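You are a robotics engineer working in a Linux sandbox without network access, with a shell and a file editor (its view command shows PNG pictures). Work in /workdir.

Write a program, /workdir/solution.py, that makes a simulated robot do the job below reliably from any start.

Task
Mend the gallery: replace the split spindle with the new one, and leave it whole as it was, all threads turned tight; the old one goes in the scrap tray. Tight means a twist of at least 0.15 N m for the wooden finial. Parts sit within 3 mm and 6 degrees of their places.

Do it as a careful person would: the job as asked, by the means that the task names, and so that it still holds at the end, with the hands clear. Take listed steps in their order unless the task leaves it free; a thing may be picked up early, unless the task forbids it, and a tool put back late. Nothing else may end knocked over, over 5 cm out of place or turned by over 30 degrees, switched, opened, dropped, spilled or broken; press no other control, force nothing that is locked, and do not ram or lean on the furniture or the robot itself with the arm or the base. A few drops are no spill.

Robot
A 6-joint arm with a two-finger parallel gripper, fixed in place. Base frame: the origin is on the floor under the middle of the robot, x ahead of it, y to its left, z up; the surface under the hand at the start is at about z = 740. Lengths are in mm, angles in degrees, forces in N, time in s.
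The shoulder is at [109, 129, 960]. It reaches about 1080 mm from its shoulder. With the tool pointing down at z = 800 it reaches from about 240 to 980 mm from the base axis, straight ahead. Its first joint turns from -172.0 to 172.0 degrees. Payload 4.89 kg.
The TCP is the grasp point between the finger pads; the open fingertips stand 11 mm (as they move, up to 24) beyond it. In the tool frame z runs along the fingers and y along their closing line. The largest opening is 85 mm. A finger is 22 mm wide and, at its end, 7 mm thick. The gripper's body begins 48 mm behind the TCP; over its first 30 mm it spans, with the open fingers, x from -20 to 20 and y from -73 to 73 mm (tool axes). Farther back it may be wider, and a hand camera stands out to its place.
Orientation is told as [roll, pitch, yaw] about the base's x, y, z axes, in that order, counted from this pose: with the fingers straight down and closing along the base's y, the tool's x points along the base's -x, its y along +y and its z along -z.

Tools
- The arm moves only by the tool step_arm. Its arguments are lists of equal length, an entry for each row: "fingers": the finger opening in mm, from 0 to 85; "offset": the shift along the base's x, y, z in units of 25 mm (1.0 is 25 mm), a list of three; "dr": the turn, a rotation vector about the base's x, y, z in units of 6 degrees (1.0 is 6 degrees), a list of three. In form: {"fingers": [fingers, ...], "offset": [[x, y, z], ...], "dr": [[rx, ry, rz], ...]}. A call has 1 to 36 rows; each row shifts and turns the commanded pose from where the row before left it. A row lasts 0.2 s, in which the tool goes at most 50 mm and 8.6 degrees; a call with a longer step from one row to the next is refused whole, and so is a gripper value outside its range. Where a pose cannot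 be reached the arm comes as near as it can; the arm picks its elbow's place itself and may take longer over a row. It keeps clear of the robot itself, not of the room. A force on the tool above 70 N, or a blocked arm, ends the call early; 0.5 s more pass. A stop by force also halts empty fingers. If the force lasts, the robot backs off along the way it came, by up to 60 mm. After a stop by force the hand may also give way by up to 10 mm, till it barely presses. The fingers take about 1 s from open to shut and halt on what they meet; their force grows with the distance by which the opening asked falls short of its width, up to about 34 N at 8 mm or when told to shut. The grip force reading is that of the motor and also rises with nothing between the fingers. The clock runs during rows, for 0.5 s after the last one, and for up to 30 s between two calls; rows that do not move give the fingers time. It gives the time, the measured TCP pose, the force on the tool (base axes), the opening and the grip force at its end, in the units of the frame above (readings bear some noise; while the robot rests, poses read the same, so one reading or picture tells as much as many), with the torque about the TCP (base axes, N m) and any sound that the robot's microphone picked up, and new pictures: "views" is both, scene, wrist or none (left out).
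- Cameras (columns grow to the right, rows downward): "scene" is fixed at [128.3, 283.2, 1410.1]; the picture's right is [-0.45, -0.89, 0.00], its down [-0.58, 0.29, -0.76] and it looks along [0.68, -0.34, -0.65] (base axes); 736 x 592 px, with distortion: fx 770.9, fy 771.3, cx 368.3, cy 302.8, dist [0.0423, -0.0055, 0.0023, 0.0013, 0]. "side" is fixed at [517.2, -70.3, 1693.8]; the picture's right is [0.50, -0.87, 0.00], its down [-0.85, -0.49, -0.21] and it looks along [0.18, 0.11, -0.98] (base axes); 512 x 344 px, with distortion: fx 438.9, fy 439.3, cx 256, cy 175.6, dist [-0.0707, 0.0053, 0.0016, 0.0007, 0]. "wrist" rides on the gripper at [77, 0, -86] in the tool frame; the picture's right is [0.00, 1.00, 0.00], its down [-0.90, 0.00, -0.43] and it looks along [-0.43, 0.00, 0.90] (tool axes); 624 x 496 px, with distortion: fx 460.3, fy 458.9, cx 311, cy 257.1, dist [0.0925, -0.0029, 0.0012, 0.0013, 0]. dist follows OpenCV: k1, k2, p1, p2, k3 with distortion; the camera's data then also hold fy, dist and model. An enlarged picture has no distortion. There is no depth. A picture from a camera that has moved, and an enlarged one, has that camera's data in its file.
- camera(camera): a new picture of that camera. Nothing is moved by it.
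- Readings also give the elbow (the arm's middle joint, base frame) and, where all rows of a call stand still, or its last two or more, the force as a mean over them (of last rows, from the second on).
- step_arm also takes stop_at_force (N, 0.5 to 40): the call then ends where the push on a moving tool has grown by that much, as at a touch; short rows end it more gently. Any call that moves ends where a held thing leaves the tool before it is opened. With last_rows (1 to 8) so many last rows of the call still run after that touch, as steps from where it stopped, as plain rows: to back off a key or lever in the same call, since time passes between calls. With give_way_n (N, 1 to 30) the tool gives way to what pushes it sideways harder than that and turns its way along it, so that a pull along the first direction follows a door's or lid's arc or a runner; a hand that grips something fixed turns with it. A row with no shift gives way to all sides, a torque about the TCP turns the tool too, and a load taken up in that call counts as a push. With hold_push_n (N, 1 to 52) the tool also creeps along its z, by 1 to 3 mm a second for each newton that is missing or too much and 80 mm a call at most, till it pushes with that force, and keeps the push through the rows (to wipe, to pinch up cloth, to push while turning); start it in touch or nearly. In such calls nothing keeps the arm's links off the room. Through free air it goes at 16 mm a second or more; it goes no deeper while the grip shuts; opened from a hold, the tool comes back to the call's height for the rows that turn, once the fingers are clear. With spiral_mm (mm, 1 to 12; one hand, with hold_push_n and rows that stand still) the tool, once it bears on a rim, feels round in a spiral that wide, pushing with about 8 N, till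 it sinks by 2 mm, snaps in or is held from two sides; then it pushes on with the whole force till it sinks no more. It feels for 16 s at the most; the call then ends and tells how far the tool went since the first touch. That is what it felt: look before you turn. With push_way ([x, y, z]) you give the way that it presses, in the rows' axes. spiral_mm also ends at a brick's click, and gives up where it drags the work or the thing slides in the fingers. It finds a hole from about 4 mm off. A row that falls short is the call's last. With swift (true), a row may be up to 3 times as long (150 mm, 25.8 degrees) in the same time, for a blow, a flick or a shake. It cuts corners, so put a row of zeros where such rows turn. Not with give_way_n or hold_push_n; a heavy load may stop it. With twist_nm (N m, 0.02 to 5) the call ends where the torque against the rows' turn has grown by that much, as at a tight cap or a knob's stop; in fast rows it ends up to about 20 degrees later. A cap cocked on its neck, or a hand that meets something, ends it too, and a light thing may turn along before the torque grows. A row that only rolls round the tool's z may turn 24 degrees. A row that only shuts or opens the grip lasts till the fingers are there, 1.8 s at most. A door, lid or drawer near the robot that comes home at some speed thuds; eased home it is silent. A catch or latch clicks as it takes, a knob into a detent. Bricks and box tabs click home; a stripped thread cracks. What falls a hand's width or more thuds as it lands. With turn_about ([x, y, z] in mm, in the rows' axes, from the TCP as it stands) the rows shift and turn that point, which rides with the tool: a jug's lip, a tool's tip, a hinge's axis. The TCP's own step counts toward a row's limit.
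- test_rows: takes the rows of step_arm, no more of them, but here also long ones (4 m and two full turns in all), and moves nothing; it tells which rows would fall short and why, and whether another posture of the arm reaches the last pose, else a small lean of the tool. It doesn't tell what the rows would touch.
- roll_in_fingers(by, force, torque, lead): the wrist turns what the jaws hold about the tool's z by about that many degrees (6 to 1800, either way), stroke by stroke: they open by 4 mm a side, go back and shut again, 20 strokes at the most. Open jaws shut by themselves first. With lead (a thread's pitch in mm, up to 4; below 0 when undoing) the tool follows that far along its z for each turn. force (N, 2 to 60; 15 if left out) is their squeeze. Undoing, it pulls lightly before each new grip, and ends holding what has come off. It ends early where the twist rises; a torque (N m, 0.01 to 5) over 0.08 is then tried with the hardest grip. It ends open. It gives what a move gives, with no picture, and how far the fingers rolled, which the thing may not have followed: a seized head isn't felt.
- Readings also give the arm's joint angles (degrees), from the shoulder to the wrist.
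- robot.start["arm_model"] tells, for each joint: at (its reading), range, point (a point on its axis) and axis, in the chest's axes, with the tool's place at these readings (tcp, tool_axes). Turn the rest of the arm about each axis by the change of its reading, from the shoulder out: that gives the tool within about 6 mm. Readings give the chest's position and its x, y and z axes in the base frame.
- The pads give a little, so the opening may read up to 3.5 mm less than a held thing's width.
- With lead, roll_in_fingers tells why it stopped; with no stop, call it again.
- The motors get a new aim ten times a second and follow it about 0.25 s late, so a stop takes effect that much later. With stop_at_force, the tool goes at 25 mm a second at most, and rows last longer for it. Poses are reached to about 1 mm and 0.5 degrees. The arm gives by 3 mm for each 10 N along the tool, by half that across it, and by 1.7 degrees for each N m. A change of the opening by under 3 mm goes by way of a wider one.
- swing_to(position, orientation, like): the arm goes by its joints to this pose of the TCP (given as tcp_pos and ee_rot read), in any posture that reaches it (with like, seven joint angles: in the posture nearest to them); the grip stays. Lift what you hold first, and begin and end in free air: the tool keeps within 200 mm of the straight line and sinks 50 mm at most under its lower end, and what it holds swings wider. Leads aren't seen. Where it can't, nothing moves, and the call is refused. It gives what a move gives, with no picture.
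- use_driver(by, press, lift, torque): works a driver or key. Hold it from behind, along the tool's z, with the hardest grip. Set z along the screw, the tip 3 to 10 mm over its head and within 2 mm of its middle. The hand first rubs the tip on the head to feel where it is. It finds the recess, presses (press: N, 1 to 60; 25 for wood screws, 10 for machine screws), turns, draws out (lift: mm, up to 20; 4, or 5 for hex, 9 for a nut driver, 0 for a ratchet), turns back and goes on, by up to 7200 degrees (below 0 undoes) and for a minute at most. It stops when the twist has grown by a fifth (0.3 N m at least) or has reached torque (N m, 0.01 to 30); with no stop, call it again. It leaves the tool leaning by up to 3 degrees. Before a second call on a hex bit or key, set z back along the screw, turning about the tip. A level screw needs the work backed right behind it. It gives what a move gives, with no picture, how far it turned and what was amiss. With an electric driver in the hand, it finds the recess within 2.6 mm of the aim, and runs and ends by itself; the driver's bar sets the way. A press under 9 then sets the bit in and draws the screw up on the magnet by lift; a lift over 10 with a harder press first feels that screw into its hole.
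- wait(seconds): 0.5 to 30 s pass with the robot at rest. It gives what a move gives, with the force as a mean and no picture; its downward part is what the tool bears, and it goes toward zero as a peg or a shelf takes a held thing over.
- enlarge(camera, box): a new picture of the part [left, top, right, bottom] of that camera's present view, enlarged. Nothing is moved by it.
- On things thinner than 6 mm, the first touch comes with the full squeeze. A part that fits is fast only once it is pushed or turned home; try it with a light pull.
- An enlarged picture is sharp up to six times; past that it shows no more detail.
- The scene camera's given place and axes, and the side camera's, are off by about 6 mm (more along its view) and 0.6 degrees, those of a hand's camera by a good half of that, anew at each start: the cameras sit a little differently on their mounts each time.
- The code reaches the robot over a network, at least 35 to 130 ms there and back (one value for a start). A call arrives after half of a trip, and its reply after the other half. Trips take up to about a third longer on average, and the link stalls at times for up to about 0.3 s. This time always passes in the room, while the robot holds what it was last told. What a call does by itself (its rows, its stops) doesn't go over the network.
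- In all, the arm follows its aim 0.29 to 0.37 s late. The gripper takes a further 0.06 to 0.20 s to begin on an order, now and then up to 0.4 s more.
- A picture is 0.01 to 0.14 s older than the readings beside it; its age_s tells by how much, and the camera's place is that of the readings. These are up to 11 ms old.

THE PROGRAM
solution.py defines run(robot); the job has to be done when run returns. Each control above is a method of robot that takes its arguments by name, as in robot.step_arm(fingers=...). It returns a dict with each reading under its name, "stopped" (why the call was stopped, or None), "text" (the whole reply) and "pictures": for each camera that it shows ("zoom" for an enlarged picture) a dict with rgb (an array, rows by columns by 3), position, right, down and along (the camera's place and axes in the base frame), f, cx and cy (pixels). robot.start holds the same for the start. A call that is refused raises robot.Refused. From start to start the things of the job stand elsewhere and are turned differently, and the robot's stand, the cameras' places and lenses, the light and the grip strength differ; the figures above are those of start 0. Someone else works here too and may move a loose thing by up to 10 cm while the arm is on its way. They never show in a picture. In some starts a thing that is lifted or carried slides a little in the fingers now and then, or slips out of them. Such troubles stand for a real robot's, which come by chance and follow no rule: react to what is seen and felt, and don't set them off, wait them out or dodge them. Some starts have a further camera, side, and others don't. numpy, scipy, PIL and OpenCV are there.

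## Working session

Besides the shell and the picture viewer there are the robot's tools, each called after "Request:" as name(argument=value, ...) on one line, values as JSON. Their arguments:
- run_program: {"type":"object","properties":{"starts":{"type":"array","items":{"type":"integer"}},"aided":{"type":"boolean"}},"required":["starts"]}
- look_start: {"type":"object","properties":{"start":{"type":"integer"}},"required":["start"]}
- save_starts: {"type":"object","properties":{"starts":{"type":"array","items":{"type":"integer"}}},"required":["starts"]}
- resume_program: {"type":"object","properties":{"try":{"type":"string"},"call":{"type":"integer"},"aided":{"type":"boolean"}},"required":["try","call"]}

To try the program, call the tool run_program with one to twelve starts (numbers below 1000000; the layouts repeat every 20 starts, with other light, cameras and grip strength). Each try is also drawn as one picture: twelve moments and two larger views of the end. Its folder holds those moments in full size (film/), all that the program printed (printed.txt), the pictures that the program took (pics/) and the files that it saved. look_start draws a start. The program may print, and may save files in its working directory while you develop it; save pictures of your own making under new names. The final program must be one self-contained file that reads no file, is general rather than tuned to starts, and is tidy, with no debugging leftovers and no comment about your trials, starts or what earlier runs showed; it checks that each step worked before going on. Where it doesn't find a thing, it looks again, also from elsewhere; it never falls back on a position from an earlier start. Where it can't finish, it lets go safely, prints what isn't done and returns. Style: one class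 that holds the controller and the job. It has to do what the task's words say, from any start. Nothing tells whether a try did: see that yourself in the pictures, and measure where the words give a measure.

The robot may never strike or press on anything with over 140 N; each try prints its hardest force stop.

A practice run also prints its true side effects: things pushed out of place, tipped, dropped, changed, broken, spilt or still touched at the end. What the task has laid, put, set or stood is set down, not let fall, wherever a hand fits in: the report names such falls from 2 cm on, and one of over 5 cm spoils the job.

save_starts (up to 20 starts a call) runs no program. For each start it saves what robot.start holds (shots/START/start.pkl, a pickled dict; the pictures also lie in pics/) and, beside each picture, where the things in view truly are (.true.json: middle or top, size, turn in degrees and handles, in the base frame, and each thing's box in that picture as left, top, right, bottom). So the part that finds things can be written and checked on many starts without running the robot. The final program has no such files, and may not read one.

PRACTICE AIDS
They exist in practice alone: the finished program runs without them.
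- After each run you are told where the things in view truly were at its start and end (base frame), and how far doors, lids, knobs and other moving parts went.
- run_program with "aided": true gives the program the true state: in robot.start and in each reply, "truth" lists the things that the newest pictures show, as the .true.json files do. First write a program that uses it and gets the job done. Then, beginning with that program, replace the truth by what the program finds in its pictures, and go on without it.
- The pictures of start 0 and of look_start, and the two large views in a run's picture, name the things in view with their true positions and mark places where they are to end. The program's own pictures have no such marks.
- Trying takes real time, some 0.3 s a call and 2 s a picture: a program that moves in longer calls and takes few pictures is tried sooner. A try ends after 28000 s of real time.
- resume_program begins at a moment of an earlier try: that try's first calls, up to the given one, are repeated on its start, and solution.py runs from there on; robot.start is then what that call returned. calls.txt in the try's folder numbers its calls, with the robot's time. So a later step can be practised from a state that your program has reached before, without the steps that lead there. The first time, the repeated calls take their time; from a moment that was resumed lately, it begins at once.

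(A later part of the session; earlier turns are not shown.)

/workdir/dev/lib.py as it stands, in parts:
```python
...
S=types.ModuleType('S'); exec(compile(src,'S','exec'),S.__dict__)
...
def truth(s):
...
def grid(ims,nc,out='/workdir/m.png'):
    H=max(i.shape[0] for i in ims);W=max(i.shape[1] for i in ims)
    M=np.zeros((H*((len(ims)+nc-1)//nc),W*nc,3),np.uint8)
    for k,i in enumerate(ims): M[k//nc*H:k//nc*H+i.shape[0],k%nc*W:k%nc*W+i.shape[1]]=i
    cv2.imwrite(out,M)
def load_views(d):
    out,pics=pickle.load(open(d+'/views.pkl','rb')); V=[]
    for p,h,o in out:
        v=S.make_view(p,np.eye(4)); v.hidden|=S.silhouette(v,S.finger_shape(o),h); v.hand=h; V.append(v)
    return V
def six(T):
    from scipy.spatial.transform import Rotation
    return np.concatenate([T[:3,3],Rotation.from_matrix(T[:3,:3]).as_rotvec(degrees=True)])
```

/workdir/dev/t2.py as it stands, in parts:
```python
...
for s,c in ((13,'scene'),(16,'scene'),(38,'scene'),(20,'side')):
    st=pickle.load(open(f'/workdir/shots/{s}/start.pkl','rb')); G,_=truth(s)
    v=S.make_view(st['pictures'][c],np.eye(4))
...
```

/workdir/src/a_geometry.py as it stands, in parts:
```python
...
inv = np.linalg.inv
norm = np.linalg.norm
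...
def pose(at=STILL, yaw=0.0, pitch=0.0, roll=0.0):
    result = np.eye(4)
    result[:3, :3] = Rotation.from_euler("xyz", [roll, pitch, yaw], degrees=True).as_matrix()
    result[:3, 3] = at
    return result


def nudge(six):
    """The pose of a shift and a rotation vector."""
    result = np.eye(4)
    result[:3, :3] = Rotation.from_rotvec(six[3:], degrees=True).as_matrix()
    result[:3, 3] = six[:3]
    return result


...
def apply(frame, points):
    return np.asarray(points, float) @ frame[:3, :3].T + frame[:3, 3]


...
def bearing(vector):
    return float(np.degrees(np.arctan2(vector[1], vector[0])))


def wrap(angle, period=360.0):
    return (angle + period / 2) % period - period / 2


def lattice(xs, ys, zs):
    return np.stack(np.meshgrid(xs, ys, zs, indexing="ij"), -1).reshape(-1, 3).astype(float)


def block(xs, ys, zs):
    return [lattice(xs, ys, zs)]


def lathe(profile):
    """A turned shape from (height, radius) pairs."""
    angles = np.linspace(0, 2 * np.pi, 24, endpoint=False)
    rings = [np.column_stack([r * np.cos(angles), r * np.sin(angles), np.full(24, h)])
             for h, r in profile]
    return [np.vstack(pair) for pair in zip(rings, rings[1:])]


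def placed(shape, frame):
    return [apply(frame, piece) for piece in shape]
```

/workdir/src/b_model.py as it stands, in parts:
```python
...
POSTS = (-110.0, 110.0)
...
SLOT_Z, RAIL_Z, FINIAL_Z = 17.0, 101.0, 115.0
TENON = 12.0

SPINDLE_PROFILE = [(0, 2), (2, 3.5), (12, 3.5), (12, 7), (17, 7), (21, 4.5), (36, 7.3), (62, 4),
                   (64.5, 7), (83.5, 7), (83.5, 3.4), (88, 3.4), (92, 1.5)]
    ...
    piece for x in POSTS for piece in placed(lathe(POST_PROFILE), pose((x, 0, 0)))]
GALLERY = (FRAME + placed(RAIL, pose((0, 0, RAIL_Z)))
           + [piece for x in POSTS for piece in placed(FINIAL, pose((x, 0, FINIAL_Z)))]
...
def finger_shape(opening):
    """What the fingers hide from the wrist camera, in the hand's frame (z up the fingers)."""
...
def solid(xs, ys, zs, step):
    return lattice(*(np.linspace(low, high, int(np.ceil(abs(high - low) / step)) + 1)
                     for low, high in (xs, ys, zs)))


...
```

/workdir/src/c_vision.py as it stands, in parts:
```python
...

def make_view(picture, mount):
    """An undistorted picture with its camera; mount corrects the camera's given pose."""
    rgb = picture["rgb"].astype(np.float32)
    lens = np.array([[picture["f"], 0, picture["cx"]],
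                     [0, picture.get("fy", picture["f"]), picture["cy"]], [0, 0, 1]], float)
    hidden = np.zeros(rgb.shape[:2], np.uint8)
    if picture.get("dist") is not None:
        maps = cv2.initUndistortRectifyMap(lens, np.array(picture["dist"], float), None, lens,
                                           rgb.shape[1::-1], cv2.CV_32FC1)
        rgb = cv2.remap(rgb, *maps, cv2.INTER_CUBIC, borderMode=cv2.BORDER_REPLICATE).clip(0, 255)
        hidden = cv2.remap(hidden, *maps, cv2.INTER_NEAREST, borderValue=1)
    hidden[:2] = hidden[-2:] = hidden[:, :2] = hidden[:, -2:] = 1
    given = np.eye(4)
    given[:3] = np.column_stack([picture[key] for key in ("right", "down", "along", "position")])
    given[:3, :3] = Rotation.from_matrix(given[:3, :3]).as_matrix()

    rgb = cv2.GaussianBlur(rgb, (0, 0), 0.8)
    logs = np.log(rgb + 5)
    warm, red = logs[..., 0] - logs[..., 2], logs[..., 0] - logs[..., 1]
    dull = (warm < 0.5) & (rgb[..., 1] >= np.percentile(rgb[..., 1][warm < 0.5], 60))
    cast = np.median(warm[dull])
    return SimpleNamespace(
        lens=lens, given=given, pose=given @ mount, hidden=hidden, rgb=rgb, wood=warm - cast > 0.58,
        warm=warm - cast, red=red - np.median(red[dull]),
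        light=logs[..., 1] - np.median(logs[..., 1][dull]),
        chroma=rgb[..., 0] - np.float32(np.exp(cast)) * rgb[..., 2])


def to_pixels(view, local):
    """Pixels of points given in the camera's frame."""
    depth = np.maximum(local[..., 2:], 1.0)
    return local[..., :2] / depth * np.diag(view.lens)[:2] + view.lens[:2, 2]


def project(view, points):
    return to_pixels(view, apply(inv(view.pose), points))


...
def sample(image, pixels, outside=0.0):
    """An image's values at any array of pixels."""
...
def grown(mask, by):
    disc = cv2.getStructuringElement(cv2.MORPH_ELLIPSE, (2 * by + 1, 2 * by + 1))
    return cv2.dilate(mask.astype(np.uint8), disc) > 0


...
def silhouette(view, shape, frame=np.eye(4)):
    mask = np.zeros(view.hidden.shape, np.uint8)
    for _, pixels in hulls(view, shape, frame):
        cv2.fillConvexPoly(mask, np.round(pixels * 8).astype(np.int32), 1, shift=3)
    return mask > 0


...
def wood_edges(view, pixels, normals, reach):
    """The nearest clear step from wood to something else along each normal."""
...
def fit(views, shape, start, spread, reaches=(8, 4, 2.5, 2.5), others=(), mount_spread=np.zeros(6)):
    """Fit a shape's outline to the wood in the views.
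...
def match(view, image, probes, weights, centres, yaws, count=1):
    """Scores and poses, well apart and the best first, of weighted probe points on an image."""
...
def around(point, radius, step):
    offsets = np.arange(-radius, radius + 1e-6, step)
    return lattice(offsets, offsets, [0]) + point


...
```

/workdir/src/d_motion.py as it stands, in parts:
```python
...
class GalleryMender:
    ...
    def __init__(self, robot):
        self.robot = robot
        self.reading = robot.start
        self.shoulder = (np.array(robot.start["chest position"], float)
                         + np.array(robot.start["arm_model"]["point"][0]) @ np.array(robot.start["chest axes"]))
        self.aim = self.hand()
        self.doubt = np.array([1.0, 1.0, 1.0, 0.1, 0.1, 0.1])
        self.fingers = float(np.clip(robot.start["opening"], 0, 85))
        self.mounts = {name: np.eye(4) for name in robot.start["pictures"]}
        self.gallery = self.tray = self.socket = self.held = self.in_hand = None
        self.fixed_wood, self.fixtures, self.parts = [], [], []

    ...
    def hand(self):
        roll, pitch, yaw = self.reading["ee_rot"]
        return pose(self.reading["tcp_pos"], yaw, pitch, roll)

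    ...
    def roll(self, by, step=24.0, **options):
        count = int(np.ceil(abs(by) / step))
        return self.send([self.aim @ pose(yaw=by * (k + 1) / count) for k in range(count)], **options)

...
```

View /workdir/m.png

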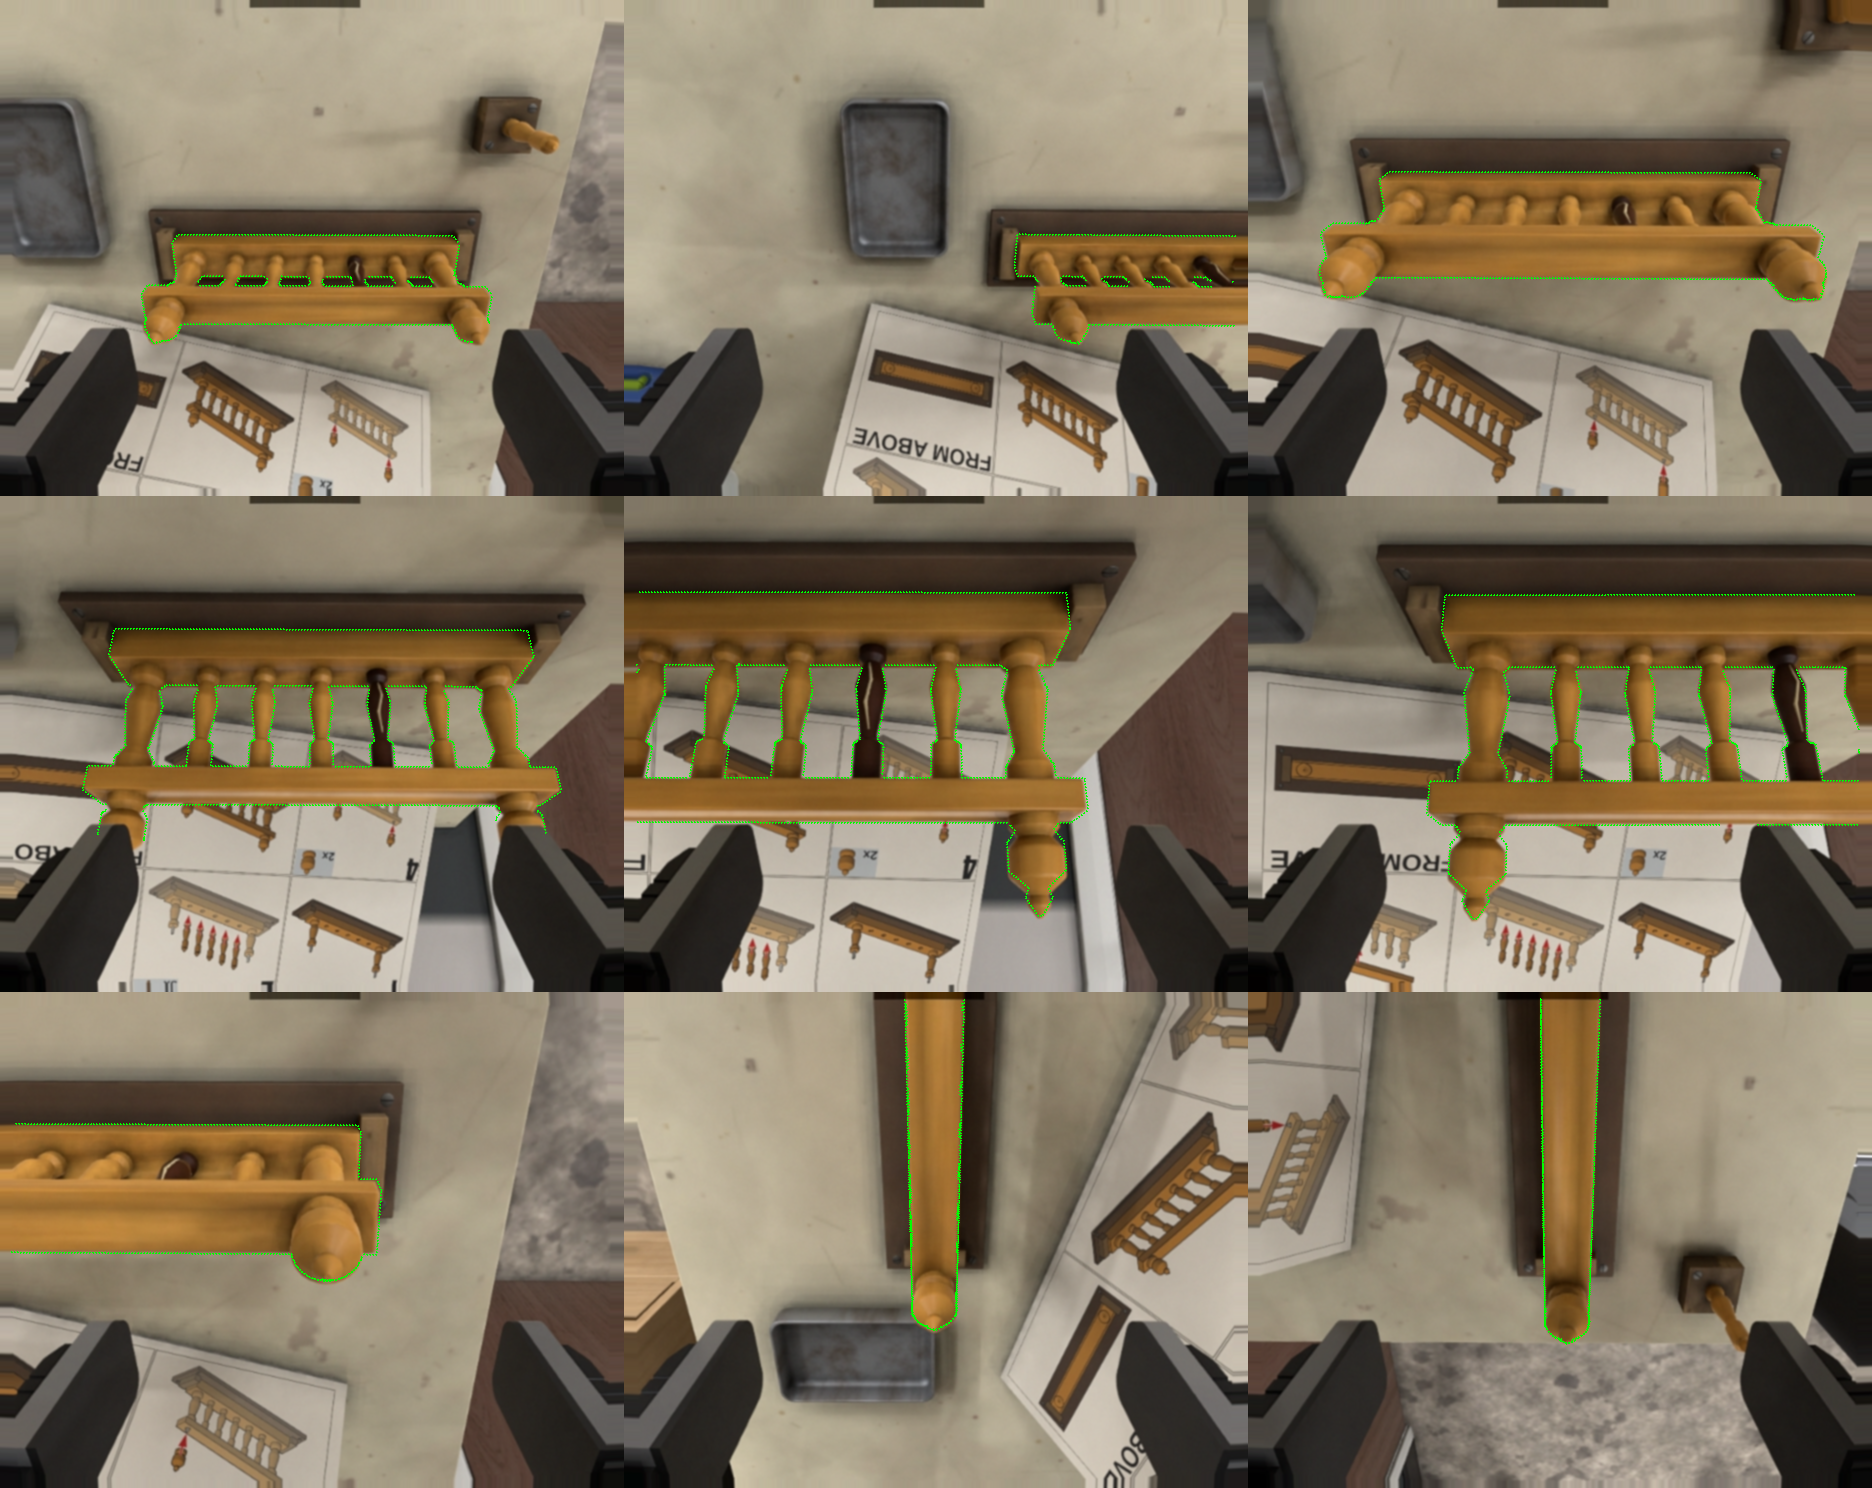

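```bash
cd /workdir/dev && cat > t4.py <<'E'
from lib import *
from scipy.optimize import least_squares
data=[]
for s in (0,6,11,15):
    V=load_views(f'/workdir/runs/014_start{s}'); G,_=truth(s)
    F,sh=S.fit(V,S.GALLERY,G,(10,10,5,0,0,2),(24,12,6,3,2.5),mount_spread=(5,5,10,.6,.6,.6))
    data.append([s,V,G,F])
P0=dict(sp=np.array(S.SPINDLE_PROFILE,float),fi=np.array([(0, 10.5), (3, 10.5), (6, 8), (11, 12), (23, 12), (30, 5.5),(32,4), (35, 5), (41, 1)],float),po=np.array(S.POST_PROFILE,float),
        rail=np.array([130,13,101,115.]),base=np.array([130,17,9,29.]),pitch=np.array([36.,110]))
keys=list(P0); x0=np.concatenate([P0[k].ravel() for k in keys])
def unpack(x):
    o={};i=0
    for k in keys: n=P0[k].size; o[k]=x[i:i+n].reshape(P0[k].shape); i+=n
    return o
def shape(x):
    P=unpack(x); r=P['rail'];b=P['base']
    sh=S.block((-r[0],r[0]),(-r[1],r[1]),(r[2],r[3]))+S.block((-b[0],b[0]),(-b[1],b[1]),(b[2],b[3]))
    for u in (-1,1): sh+=S.placed(S.lathe(P['po']),S.pose((u*P['pitch'][1],0,0)))+S.placed(S.lathe(P['fi']),S.pose((u*P['pitch'][1],0,115)))
    for u in range(-2,3): sh+=S.placed(S.lathe(P['sp']),S.pose((u*P['pitch'][0],0,17)))
    return sh
# shape is linear in x: carry vertex jacobians as extra coordinates
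x=x0.copy(); nx=len(x)
cam=np.array([np.concatenate([six(S.inv(d[2])@d[3]),six(S.inv(d[1][0].given)@d[1][0].pose),[0,0]]) for d in data])
def outl(view,sh,J,frame):
    pts=[];nr=[];js=[]
    tc=S.inv(view.pose)@frame
    for piece,j in zip(sh,J):
        l=S.apply(tc,piece)
        if l[:,2].min()<5: continue
        px=S.to_pixels(view,l); o=cv2.convexHull(px.astype(np.float32),returnPoints=False).ravel()
        c,px,j=piece[o],px[o],j[o]
        sides=np.roll(px,-1,0)-px; L=np.linalg.norm(sides,axis=1)+1e-6; ends=np.cumsum(L); al=np.arange(1.5,min(ends[-1],9000),3.)
        sd=np.searchsorted(ends,al); b=((ends[sd]-al)/L[sd])[:,None]
        pts.append(c[sd]*b+np.roll(c,-1,0)[sd]*(1-b)); js.append(j[sd]*b[...,None]+np.roll(j,-1,0)[sd]*(1-b[...,None])); nr.append((sides[:,::-1]*(1,-1)/L[:,None])[sd])
    pts,nr,js=np.vstack(pts),np.vstack(nr),np.vstack(js)
    px=S.project(view,S.apply(frame,pts)); own=S.silhouette(view,sh,frame); free=S.sample(S.grown(view.hidden,3),px,1)==0
    for st in (2.,4.): free&=S.sample(own,px+st*nr)<.3
    return pts[free],nr[free],js[free]
sig=np.array([3,3,3,.3,.3,1,5,5,10,.6,.6,.6,1,float(sys.argv[1])])
for it in range(8):
    sh=shape(x); J=[np.zeros(p.shape+(nx,),np.float32) for p in sh]
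    for k in range(nx):
        e=x.copy();e[k]+=1
        for j,a,b in zip(J,shape(e),sh): j[...,k]=a-b
    N=nx+cam.size; H=np.zeros((N,N)); g=np.zeros(N); rep=[]
    for di,(s,V,G,_) in enumerate(data):
        def pr(v,c,p):
            l=S.apply(S.inv(v.given@S.nudge(c[6:12]))@G@S.nudge(c[:6]),p); l=l*[1+c[13],1+c[13],1]; return S.to_pixels(v,l)
        for v in V:
            c=cam[di]; v.pose=v.given@S.nudge(c[6:12]); F=G@S.nudge(c[:6])
            p,n,j=outl(v,sh,J,F); q=pr(v,c,p)
            e,ok=S.wood_edges(v,q,n,3); p,n,j,q,e=p[ok],n[ok],j[ok],q[ok],e[ok]
            r=((q-e)*n).sum(1)+c[12]
            A=np.zeros((len(r),N))
            D=np.stack([((pr(v,c,p+.01*np.eye(3)[k])-q)*n).sum(1)/.01 for k in range(3)],1)
            A[:,:nx]=np.einsum('ij,ijk->ik',D,j)
            for k in range(14):
                c2=c.copy();c2[k]+=1e-3; A[:,nx+di*14+k]=((pr(v,c2,p)-q)*n).sum(1)/1e-3+(k==12)
            w=1/(1+(r/.7)**2); H+=A.T@(A*w[:,None]); g+=A.T@(w*r)
            d=np.linalg.solve(n.T@(n*w[:,None])+np.eye(2),n.T@(w*r)); rep.append((s,d.round(2).tolist(),round(float(np.median(abs(r))),2)))
    pri=np.concatenate([np.full(nx,1/.7**2),np.tile(1/sig**2,len(data))]); cur=np.concatenate([x-x0,cam.ravel()])
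    st=-np.linalg.solve(H+np.diag(pri),g+pri*cur); x=x+st[:nx]; cam=cam+st[nx:].reshape(cam.shape)
for k,v in unpack(x).items(): print(k,v.round(1).tolist())
print(cam.round(3), cam[:,13]*100)
for r in rep: print(r)
E
python t4.py 0.00001; python t4.py 0.02 | head -12
```

```text
sp [[0.0, 2.0], [2.0, 3.5], [12.0, 3.5], [12.0, 7.0], [16.8, 6.6], [21.4, 4.4], [33.0, 7.3], [60.1, 3.4], [63.0, 6.1], [83.5, 6.2], [83.5, 3.4], [88.0, 3.4], [92.0, 1.5]]
fi [[0.0, 10.8], [3.8, 10.6], [7.7, 7.0], [13.0, 11.7], [24.2, 11.7], [30.0, 5.8], [31.6, 3.9], [35.7, 4.5], [40.6, 0.9]]
po [[29.0, 11.0], [37.6, 10.4], [41.6, 6.6], [55.5, 10.1], [83.6, 6.1], [91.0, 10.1], [101.0, 10.1]]
rail [129.3, 12.6, 100.4, 113.3]
base [129.6, 16.8, 8.5, 29.3]
pitch [36.0, 110.0]
[[-0.95  0.8   1.52  0.11  0.04 -0.05 -0.84  4.15 13.01  0.09 -0.16 -0.03  0.25 -0.  ]
 [ 0.46 -0.88  1.41  0.07 -0.02 -0.01  0.13 -0.23 -0.44 -0.58  0.05 -0.01  0.12  0.  ]
 [ 0.35  0.35  1.14  0.05  0.03  0.02  2.51 -0.59 -6.34 -0.11 -0.06 -0.27  0.3  -0.  ]
 [-0.45 -0.13  0.79  0.01  0.01 -0.07 -0.61 -3.34  6.41 -0.3   0.22  0.    0.21 -0.  ]] [-0.  0. -0. -0.]
(0, [0.25, -0.01], 0.23)
(0, [0.16, -0.01], 0.21)
(0, [0.04, -0.06], 0.27)
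(0, [-0.02, 0.03], 0.19)
(0, [0.07, -0.04], 0.16)
(0, [-0.18, -0.06], 0.22)
(0, [0.1, 0.16], 0.25)
(0, [-0.04, 0.12], 0.41)
(0, [0.13, 0.56], 0.25)
(0, [-0.34, 0.17], 0.33)
(0, [0.23, -0.16], 0.23)
(6, [0.02, -0.02], 0.2)
(6, [-0.0, -0.0], 0.18)
(6, [0.05, 0.25], 0.28)
(6, [-0.07, -0.19], 0.22)
(6, [0.03, -0.04], 0.23)
(6, [-0.07, 0.04], 0.27)
(6, [-0.0, -0.34], 0.38)
(6, [0.06, -0.09], 0.43)
(6, [-0.18, -0.07], 0.22)
(6, [0.1, 0.06], 0.18)
(11, [-0.27, 0.35], 0.46)
(11, [-0.14, -0.08], 0.22)
(11, [-0.21, -0.07], 0.26)
(11, [0.19, -0.04], 0.19)
(11, [-0.07, -0.04], 0.18)
(11, [0.1, 0.06], 0.18)
(11, [-0.23, -0.18], 0.21)
(11, [0.01, 0.22], 0.15)
(11, [-0.13, -0.33], 0.27)
(11, [0.56, -0.21], 0.32)
(11, [-0.22, 0.28], 0.33)
(15, [0.07, 0.21], 0.28)
(15, [-0.05, -0.06], 0.2)
(15, [-0.33, -0.4], 0.42)
(15, [-0.03, 0.0], 0.21)
(15, [0.13, -0.23], 0.26)
(15, [0.12, 0.24], 0.28)
(15, [-0.5, 0.26], 0.38)
(15, [-0.15, 0.01], 0.27)
(15, [-0.14, -0.38], 0.29)
(15, [0.35, -0.01], 0.19)
(15, [0.1, 0.0], 0.2)
sp [[0.0, 2.0], [2.0, 3.5], [12.0, 3.5], [12.0, 7.0], [16.7, 6.1], [21.8, 4.5], [33.0, 7.3], [60.2, 3.3], [63.0, 6.0], [83.5, 6.1], [83.5, 3.4], [88.0, 3.4], [92.0, 1.5]]
fi [[0.0, 10.8], [3.8, 10.5], [7.7, 7.0], [12.9, 11.7], [24.2, 11.6], [30.1, 5.5], [31.5, 3.9], [35.6, 4.5], [40.5, 0.9]]
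po [[29.0, 11.0], [37.6, 10.3], [41.6, 6.6], [55.5, 10.0], [83.6, 6.1], [90.9, 10.1], [101.0, 10.1]]
rail [129.3, 12.5, 100.4, 113.3]
base [129.6, 16.8, 8.5, 29.3]
pitch [36.0, 110.0]
[[-0.94  0.8   1.51  0.11  0.04 -0.05 -0.84  4.11 13.45  0.09 -0.17 -0.03  0.32 -0.  ]
 [ 0.46 -0.86  1.38  0.08 -0.02 -0.01  0.14 -0.26 -0.26 -0.58  0.05 -0.01  0.18 -0.  ]
 [ 0.34  0.35  1.14  0.05  0.03  0.04  2.57 -0.71 -4.08 -0.14 -0.07 -0.28  0.39 -0.01]
 [-0.45 -0.11  0.75  0.03  0.01 -0.06 -0.6  -3.41  7.24 -0.3   0.22 -0.    0.28 -0.  ]] [-0.18 -0.06 -0.94 -0.32]
(0, [0.26, -0.02], 0.25)
(0, [0.11, -0.01], 0.22)
```

```bash
cd /workdir && python - <<'E'
f='src/b_model.py'; s=open(f).read()
a=s.index('SPINDLE_PROFILE ='); b=s.index('GALLERY = (')
s=s[:a]+'''SPINDLE_PROFILE = [(0, 2), (2, 3.5), (13, 3.5), (13, 6.6), (18, 6.6), (22.5, 4.4), (34.1, 7.3),
                   (61.2, 3.5), (64.1, 6.2), (84, 6.2), (84, 3.4), (88, 3.4), (92, 1.5)]
FINIAL_PROFILE = [(0, 10.8), (4.9, 10.6), (8.8, 7), (14.1, 11.7), (25.3, 11.7), (32.6, 3.9),
                  (36.7, 4.5), (41.3, 0.9)]
POST_PROFILE = [(30, 10.6), (38.7, 10.4), (42.7, 6.6), (56.6, 10.1), (84.7, 6.1), (92.1, 10.1), (101, 10.1)]
SPINDLE = lathe(SPINDLE_PROFILE)
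FINIAL = lathe(FINIAL_PROFILE)
RAIL = block((-129.4, 129.4), (-12.6, 12.6), (0.5, 13.5))
FRAME = block((-129.6, 129.6), (-16.8, 16.8), (9.6, 30.3)) + [
    piece for x in POSTS for piece in placed(lathe(POST_PROFILE), pose((x, 0, 0)))]
'''+s[b:]
open(f,'w').write(s)
E
cd dev; cat > t5.py <<'E'
from lib import *
for s in (0,6,11,15):
    V=load_views(f'/workdir/runs/014_start{s}'); G,_=truth(s)
    print(s,np.array([(S.inv(v.hand)@v.given)[:3,3] for v in V]).T.round(1))
    for sel in (range(len(V)),[0,-9,-8,-4,-3],[0,-8,-1],[0,-7,-6,-1,-2],[0,-8,-4,-3]):
        W=[V[i] for i in sel]
        for v in W: v.pose=v.given
        F,sh=S.fit(W,S.GALLERY,G@S.pose((3,-4,0),.5),(10,10,5,0,0,2),(24,12,6,3,2.5),mount_spread=(5,5,10,.6,.6,.6))
        print('   share %.2f'%sh,six(S.inv(G)@F),'mount',six(S.inv(V[0].given)@V[0].pose))
E
python t5.py
```

```text
0 [[-77.  -76.6 -76.8 -77.1 -77.2 -76.7 -76.9 -77.9 -75.9 -76.9 -76.8]
 [  0.6   1.    0.5   0.4   0.8   1.4   0.8   0.2  -0.1  -1.1  -1.3]
 [ 86.2  85.6  85.5  85.3  85.3  85.6  85.9  85.9  85.8  85.8  86. ]]
   share 0.95 [-0.93  0.64  0.53  0.    0.   -0.06] mount [-0.83  4.32 12.9   0.11 -0.16 -0.03]
   share 0.96 [-1.14  0.61  0.27  0.    0.    0.08] mount [-1.1   4.3  12.76  0.14 -0.06 -0.13]
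   share 0.95 [-1.04  0.72  0.05  0.    0.    0.08] mount [-0.99  3.29 13.07 -0.03 -0.1  -0.16]
   share 0.93 [-0.83  0.7   0.44  0.    0.   -0.07] mount [-0.9   4.06 13.09  0.07 -0.17 -0.02]
   share 0.95 [-1.16  0.62  0.62  0.    0.    0.08] mount [-1.19  4.75 12.81  0.17 -0.03 -0.12]
6 [[-77.7 -77.7 -77.5 -77.5 -77.3 -77.4 -76.3 -76.8 -76.1 -76.3]
 [ -0.1  -0.   -0.3  -0.1  -0.1  -0.2  -0.6   0.5   0.1   0.2]
 [ 85.7  85.7  86.3  86.7  86.8  85.7  85.9  86.   86.3  85.3]]
   share 0.94 [ 0.43 -1.01  0.41  0.    0.   -0.01] mount [ 0.13 -0.09 -0.56 -0.57  0.05 -0.01]
   share 0.93 [ 0.55 -0.98 -0.15  0.    0.   -0.11] mount [ 0.23 -0.08 -0.44 -0.52  0.01  0.05]
   share 0.95 [ 0.55 -0.82 -0.2   0.    0.   -0.06] mount [ 0.47 -0.67 -0.27 -0.64 -0.03  0.03]
   share 0.94 [ 0.42 -1.07  0.65  0.    0.   -0.01] mount [ 0.05  0.17 -0.58 -0.54  0.06  0.01]
   share 0.97 [ 0.61 -0.96 -0.29  0.    0.   -0.14] mount [ 0.28 -0.59 -0.4  -0.59 -0.01  0.06]
11 [[-76.7 -76.4 -76.7 -76.7 -76.9 -76.8 -76.6 -76.4 -77.2 -77.1 -77.2]
 [ -0.4  -0.5  -0.7  -0.6  -0.2  -0.3  -0.7   0.4  -0.1   0.2   0.5]
 [ 85.7  86.2  85.8  85.6  85.6  85.7  85.9  86.2  86.1  85.9  85.9]]
   share 0.96 [0.42 0.26 0.1  0.   0.   0.01] mount [ 2.53 -0.42 -6.45 -0.09 -0.07 -0.27]
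   share 0.97 [ 0.53  0.2   0.21  0.    0.   -0.02] mount [ 2.85 -0.74 -6.75 -0.16 -0.14 -0.25]
   share 0.96 [ 0.64  0.18  0.96  0.    0.   -0.12] mount [ 3.21  0.44 -6.94 -0.06 -0.22 -0.2 ]
   share 0.95 [ 0.38 -0.11  1.05  0.    0.    0.06] mount [ 2.53  0.74 -6.99  0.01 -0.06 -0.28]
   share 0.96 [ 0.64  0.21  0.92  0.    0.   -0.07] mount [ 2.86  0.38 -6.92 -0.07 -0.16 -0.22]
15 [[-77.1 -76.8 -76.7 -77.2 -77.3 -76.9 -76.9 -77.4 -76.  -76.9 -76.7]
 [  0.9   1.    0.4   1.    0.8   0.7   0.8  -0.    0.   -0.8  -0.7]
 [ 85.8  85.6  85.9  85.8  86.3  85.9  86.   85.9  86.   85.8  85.9]]
   share 0.92 [-0.45 -0.15 -0.25  0.    0.   -0.07] mount [-0.6  -3.32  6.37 -0.3   0.22 -0.  ]
   share 0.92 [-0.5  -0.14 -0.6   0.    0.   -0.06] mount [-1.   -4.18  6.33 -0.41  0.29 -0.01]
   share 0.94 [-0.54 -0.18  0.02  0.    0.   -0.11] mount [-0.78 -3.36  6.14 -0.36  0.26  0.02]
   share 0.92 [-0.44 -0.25 -0.01  0.    0.   -0.13] mount [-0.68 -3.16  6.23 -0.31  0.26  0.07]
   share 0.96 [-0.46 -0.16 -0.1   0.    0.   -0.03] mount [-0.98 -3.48  6.18 -0.36  0.29 -0.01]
```

```bash
cd /workdir/dev; cat > t5.py <<'E'
from lib import *
for s in (0,6,11,15):
    V=load_views(f'/workdir/runs/014_start{s}'); G,_=truth(s)
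    M=np.array([six(S.inv(S.inv(V[0].hand)@V[0].given)@S.inv(v.hand)@v.given) for v in V]); print(s,'rot sd',M[:,3:].std(0))
    for mode in ('cam','hand','handpos'):
      M0=S.inv(V[0].hand)@V[0].given
      for v in V:
        v.pose=v.given.copy() if mode=='cam' else v.hand@M0
        if mode=='handpos': v.pose[:3,:3]=v.given[:3,:3]
      F,sh=S.fit(V,S.GALLERY,G@S.pose((3,-4,0),.5),(10,10,5,0,0,2),(24,12,6,3,2.5),mount_spread=(5,5,10,.6,.6,.6))
      D=np.array([six(S.inv(F)@S.fit([v],S.GALLERY,F,(3,3,0,0,0,0),(3,2.5))[0])[:2] for v in V])
      print('  ',mode,'share %.3f'%sh,six(S.inv(G)@F),'per-view sd',D.std(0))
E
python t5.py
```

```text
0 rot sd [0.14 0.09 0.06]
   cam share 0.946 [-0.93  0.64  0.53  0.    0.   -0.06] per-view sd [0.32 0.08]
   hand share 0.947 [ 0.2  -0.07  0.43  0.    0.   -0.01] per-view sd [0.28 0.09]
   handpos share 0.940 [ 0.17  0.61  1.14  0.    0.   -0.17] per-view sd [0.49 0.16]
6 rot sd [0.04 0.05 0.05]
   cam share 0.937 [ 0.43 -1.01  0.41  0.    0.   -0.01] per-view sd [0.11 0.14]
   hand share 0.933 [ 0.22 -0.42  0.32  0.    0.   -0.05] per-view sd [0.2  0.11]
   handpos share 0.954 [ 0.44 -0.39  0.38  0.    0.   -0.14] per-view sd [0.23 0.16]
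11 rot sd [0.04 0.05 0.03]
   cam share 0.960 [0.42 0.26 0.1  0.   0.   0.01] per-view sd [0.17 0.17]
   hand share 0.961 [ 0.01 -0.06  0.49  0.    0.   -0.06] per-view sd [0.18 0.11]
   handpos share 0.958 [ 0.03 -0.01  0.37  0.    0.   -0.02] per-view sd [0.26 0.15]
15 rot sd [0.04 0.05 0.06]
   cam share 0.921 [-0.45 -0.15 -0.25  0.    0.   -0.07] per-view sd [0.13 0.18]
   hand share 0.920 [-0.01 -0.06  0.17  0.    0.   -0.04] per-view sd [0.22 0.14]
   handpos share 0.919 [ 0.28 -0.14  0.27  0.    0.   -0.03] per-view sd [0.24 0.27]
```

```bash
cd /workdir && python - <<'E'
f='src/c_vision.py'; s=open(f).read()
s=s.replace('''def make_view(picture, mount):
    """An undistorted picture with its camera; mount corrects the camera's given pose."""
''','''def camera_of(picture):
    camera = np.eye(4)
    camera[:3] = np.column_stack([picture[key] for key in ("right", "down", "along", "position")])
    camera[:3, :3] = Rotation.from_matrix(camera[:3, :3]).as_matrix()
    return camera


def make_view(picture, camera):
    """An undistorted picture, its colours relative to the grey around, and the camera's pose."""
''')
s=s.replace('''    given = np.eye(4)
    given[:3] = np.column_stack([picture[key] for key in ("right", "down", "along", "position")])
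    given[:3, :3] = Rotation.from_matrix(given[:3, :3]).as_matrix()
''','')
s=s.replace("lens=lens, given=given, pose=given @ mount,","lens=lens, pose=camera,")
s+='''
def against_table(view, gallery):
    """Warmth, redness and lightness relative to the table in front of the gallery."""
    pixels = project(view, apply(gallery, solid((-170, 400), (-170, -50), (0, 0), 8)))
    pixels = pixels[sample(view.hidden, pixels, 1) == 0]
    if len(pixels) < 60:
        return view.warm, view.red, view.light
    light = sample(view.light, pixels)
    pixels = pixels[(light >= np.median(light)) & (sample(view.warm, pixels) < 0.4) | (light == light.max())]
    return [image - np.median(sample(image, pixels)) for image in (view.warm, view.red, view.light)]


def find_tray(view, gallery):
    """The tray's pose as one view shows it, and how sure that is."""
    warm, _, light = against_table(view, gallery)
    steel = np.clip(-warm / 0.3 - light / 1.2, 0, 1) * (warm < 0.1) * (light < -0.1)
    steel = np.where(view.hidden, 0.3, steel)
    half_x, half_y, height = TRAY_SIZE

    def border(margin, z):
        xs, ys = (-half_x - margin, half_x + margin), (-half_y - margin, half_y + margin)
        return np.vstack([lattice(xs, np.linspace(*ys, 13)[2:-2], [z]), lattice(np.linspace(*xs, 9)[2:-2], ys, [z])])

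    inside = np.vstack([border(-3, height - 2), border(-8, 4), border(-25, 4)])
    outside = np.vstack([border(7, height), border(7, 0), border(18, height / 2)])
    probes = np.vstack([inside, outside])
    weights = np.concatenate([np.ones(len(inside)), -np.ones(len(outside))]) / len(inside)
    centres = apply(gallery, solid((-300, 450), (-260, 160), (0, 0), 10))
    _, frame = match(view, steel, probes, weights, centres, np.arange(0, 180, 10))[0]
    score, frame = match(view, steel, probes, weights, around(frame[:3, 3], 12, 1.5),
                         bearing(frame[:, 0]) + np.arange(-9, 10, 1.5))[0]
    seen = np.mean(sample(view.hidden, project(view, apply(frame, probes)), 1) == 0)
    return frame, score * seen


def bare_table(view, gallery, points):
    """For points on the table's level: 1 where the view shows bare table, -1 where not, else 0."""
    warm, red, light = against_table(view, gallery)
    bare = (warm > -0.11) & (warm < 0.22) & (np.abs(red) < 0.08) & (light > -0.6) & (light < 0.35)
    pixels = project(view, points)
    return np.where(sample(view.hidden, pixels, 1) > 0, 0, np.where(sample(bare, pixels) > 0.5, 1, -1))

'''
open(f,'w').write(s)
f='src/b_model.py'; s=open(f).read()
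s=s.replace("TENON = 12.0\n","TRAY_SIZE = (45.0, 70.0, 26.0)\nTRAY_FLOOR = 4.0\n")
open(f,'w').write(s)
f='dev/lib.py'; s=open(f).read()
s=s.replace("v=S.make_view(p,np.eye(4)); v.hidden","M0=S.inv(out[0][1])@S.camera_of(out[0][0]); v=S.make_view(p,h@M0); v.hidden")
open(f,'w').write(s)
E
cd dev; cat > t6.py <<'E'
from lib import *
def rep(v,G,T):
    t=time.time(); F,q=S.find_tray(v,G); D=S.inv(T)@F
    return f"q={q:.2f} d={D[:2,3].round(0)} y={S.wrap(S.bearing(D[:,0]),180):.0f}"
for s in range(40):
    st=pickle.load(open(f'/workdir/shots/{s}/start.pkl','rb')); G,T=truth(s); out=[]
    for c,p in st['pictures'].items():
        v=S.make_view(p,S.camera_of(p))
        if c=='wrist': v.hidden|=S.silhouette(v,S.finger_shape(85),S.pose(st['tcp_pos']))
        out.append(c+' '+rep(v,G,T))
    print(s,*out,sep=' | ')
ims=[]
for s in (0,6,11,15):
    V=load_views(f'/workdir/runs/014_start{s}'); G,T=truth(s)
    F,sh=S.fit(V,S.GALLERY,G,(10,10,5,0,0,2),(24,12,6,3,2.5),mount_spread=(5,5,10,.6,.6,.6))
    print(s,[rep(v,G,T) for v in V[:3]+V[-4:]])
    for v in V[0],V[-3]:
        w,r,l=S.against_table(v,G); bare=(w>-0.11)&(w<.22)&(abs(r)<.08)&(l>-.6)&(l<.35)
        im=np.clip(v.rgb[:,:,::-1]*1.4,0,255).astype(np.uint8); im[~bare,2]=255; ims.append(im)
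grid(ims,3)
E
python t6.py
```

```text
0 | scene q=0.51 d=[7. 2.] y=-1 | wrist q=0.51 d=[-3. -0.] y=2 | side q=0.67 d=[-0.  2.] y=-0
1 | scene q=0.62 d=[10.  6.] y=0 | wrist q=0.29 d=[21. -1.] y=3 | side q=0.60 d=[-3.  2.] y=-1
2 | scene q=0.52 d=[38. -9.] y=-4 | wrist q=0.22 d=[ 344. -167.] y=-84 | side q=0.67 d=[-2.  1.] y=-2
3 | scene q=0.56 d=[ 0. 11.] y=1 | wrist q=0.33 d=[-216.  236.] y=19 | side q=0.55 d=[-4.  2.] y=3
4 | scene q=0.63 d=[4. 0.] y=0 | wrist q=0.17 d=[-10. -27.] y=6 | side q=0.62 d=[-2.  3.] y=0
5 | scene q=0.54 d=[ -3. -16.] y=0 | wrist q=0.35 d=[-14.  -8.] y=-1 | side q=0.58 d=[2. 7.] y=-2
6 | scene q=0.56 d=[  0. -13.] y=0 | wrist q=0.56 d=[-7. -2.] y=0 | side q=0.54 d=[-3.  4.] y=2
7 | scene q=0.44 d=[  4. -11.] y=0 | wrist q=0.62 d=[ 5. -7.] y=-2 | side q=0.51 d=[-5. -4.] y=-2
8 | scene q=0.52 d=[-8. -2.] y=-0 | wrist q=0.25 d=[-257. -187.] y=-74 | side q=0.59 d=[2. 8.] y=1
9 | scene q=0.52 d=[-13. -14.] y=1 | wrist q=0.70 d=[-0. 11.] y=-2 | side q=0.65 d=[ 4. -4.] y=-2
10 | scene q=0.56 d=[-9. 13.] y=0 | wrist q=0.32 d=[-502.  236.] y=-4 | side q=0.57 d=[-5. -4.] y=1
11 | scene q=0.54 d=[10. 12.] y=0 | wrist q=0.57 d=[ -6. -16.] y=0 | side q=0.64 d=[ 0. -3.] y=-2
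12 | scene q=0.59 d=[-10. -23.] y=0 | wrist q=0.24 d=[ -9. 374.] y=12 | side q=0.68 d=[5. 1.] y=-0
13 | scene q=0.59 d=[ 17. -20.] y=0 | wrist q=0.59 d=[ 100. -192.] y=88 | side q=0.66 d=[-2.  3.] y=0
14 | scene q=0.55 d=[ 2. -2.] y=0 | wrist q=0.42 d=[-549.   99.] y=-1 | side q=0.51 d=[-4.  8.] y=2
15 | scene q=0.51 d=[ 13. -11.] y=0 | wrist q=0.16 d=[-472.   99.] y=-5 | side q=0.56 d=[8. 3.] y=-0
16 | scene q=0.58 d=[5. 7.] y=0 | wrist q=0.59 d=[ 9. -4.] y=-2 | side q=0.66 d=[5. 4.] y=0
17 | scene q=0.51 d=[ -3. -11.] y=3 | wrist q=0.40 d=[-4.  1.] y=-2 | side q=0.67 d=[-5.  3.] y=0
18 | scene q=0.50 d=[-2. -6.] y=0 | wrist q=0.13 d=[-10. -36.] y=82 | side q=0.65 d=[2. 2.] y=0
19 | scene q=0.52 d=[10.  2.] y=-2 | wrist q=0.14 d=[-38. -61.] y=-66 | side q=0.61 d=[2. 6.] y=0
20 | scene q=0.54 d=[ 3. -5.] y=-2 | wrist q=0.23 d=[-533.  -18.] y=45 | side q=0.49 d=[2. 8.] y=-0
21 | scene q=0.58 d=[-5. 12.] y=1 | wrist q=0.48 d=[-155. -452.] y=87 | side q=0.66 d=[ -8. -12.] y=-1
22 | scene q=0.59 d=[ 5. 11.] y=4 | wrist q=0.35 d=[ 20. -12.] y=-25 | side q=0.67 d=[-6.  5.] y=2
23 | scene q=0.56 d=[ 1. -7.] y=1 | wrist q=0.58 d=[-1.  2.] y=3 | side q=0.49 d=[-1.  5.] y=-6
24 | scene q=0.46 d=[  8. -17.] y=-90 | wrist q=0.50 d=[-4. -7.] y=6 | side q=0.61 d=[-2.  8.] y=0
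25 | scene q=0.62 d=[  7. -27.] y=-2 | wrist q=0.49 d=[ -93. -178.] y=74 | side q=0.63 d=[-7.  4.] y=-2
26 | scene q=0.58 d=[ -4. -20.] y=0 | wrist q=0.50 d=[-546.  122.] y=1 | side q=0.62 d=[6. 3.] y=-2
27 | scene q=0.53 d=[-6. 10.] y=0 | wrist q=0.32 d=[-516.  219.] y=-15 | side q=0.58 d=[7. 3.] y=0
28 | scene q=0.57 d=[3. 1.] y=1 | wrist q=0.52 d=[-2. -6.] y=1 | side q=0.61 d=[  8. -10.] y=-0
29 | scene q=0.57 d=[-6.  3.] y=0 | wrist q=0.25 d=[-208. -347.] y=-4 | side q=0.68 d=[2. 6.] y=0
30 | scene q=0.50 d=[-9. -4.] y=0 | wrist q=0.28 d=[-513.   76.] y=-3 | side q=0.65 d=[-3. -3.] y=0
31 | scene q=0.55 d=[12. -2.] y=-1 | wrist q=0.28 d=[-490.  178.] y=0 | side q=0.61 d=[0. 7.] y=0
32 | scene q=0.54 d=[6. 3.] y=12 | wrist q=0.63 d=[-3.  3.] y=-2 | side q=0.47 d=[15. -3.] y=-6
33 | scene q=0.48 d=[-2.  2.] y=0 | wrist q=0.32 d=[  6. -42.] y=86 | side q=0.68 d=[4. 8.] y=0
34 | scene q=0.54 d=[ 17. -13.] y=0 | wrist q=0.15 d=[ 18. -24.] y=-35 | side q=0.65 d=[-7.  1.] y=-0
35 | scene q=0.63 d=[ 2. -8.] y=-0 | wrist q=0.10 d=[-535.  164.] y=72 | side q=0.59 d=[2. 0.] y=-0
36 | scene q=0.60 d=[-1. -1.] y=2 | wrist q=0.59 d=[2. 9.] y=1 | side q=0.72 d=[6. 3.] y=-2
37 | scene q=0.54 d=[-13.  -0.] y=4 | wrist q=0.69 d=[-1.  2.] y=0 | side q=0.61 d=[-6. -3.] y=0
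38 | scene q=0.55 d=[  2. -12.] y=-2 | wrist q=0.40 d=[ 16. -36.] y=-64 | side q=0.58 d=[-8.  3.] y=0
39 | scene q=0.59 d=[ 8. -3.] y=0 | wrist q=0.09 d=[-48. -32.] y=-88 | side q=0.57 d=[-3. 10.] y=0
0 ['q=0.47 d=[-11.   1.] y=-2', 'q=0.62 d=[ 2. -0.] y=1', 'q=0.21 d=[-55.  42.] y=-17', 'q=0.51 d=[-1.  1.] y=-5', 'q=0.11 d=[-385. -184.] y=-89', 'q=0.11 d=[-417. -201.] y=-46', 'q=0.43 d=[-13.  -0.] y=14']
6 ['q=0.46 d=[-8.  2.] y=-3', 'q=0.15 d=[-54.  28.] y=-34', 'q=0.12 d=[-86.  60.] y=-33', 'q=0.60 d=[0. 0.] y=-4', 'q=0.20 d=[-388. -184.] y=-90', 'q=0.21 d=[-394. -182.] y=-76', 'q=0.38 d=[-10.   0.] y=2']
11 ['q=0.49 d=[-7.  2.] y=-3', 'q=0.64 d=[3. 0.] y=2', 'q=0.21 d=[-50.  30.] y=20', 'q=0.48 d=[-2.  3.] y=-3', 'q=0.12 d=[-362. -184.] y=-79', 'q=0.21 d=[-422. -202.] y=-26', 'q=0.43 d=[-7.  6.] y=1']
15 ['q=0.46 d=[-7. -1.] y=-0', 'q=0.62 d=[ 1. -1.] y=-1', 'q=0.24 d=[-55.  29.] y=-15', 'q=0.57 d=[-1.  0.] y=-1', 'q=0.16 d=[-313. -184.] y=89', 'q=0.35 d=[-387. -191.] y=-36', 'q=0.42 d=[-11.   0.] y=5']
```

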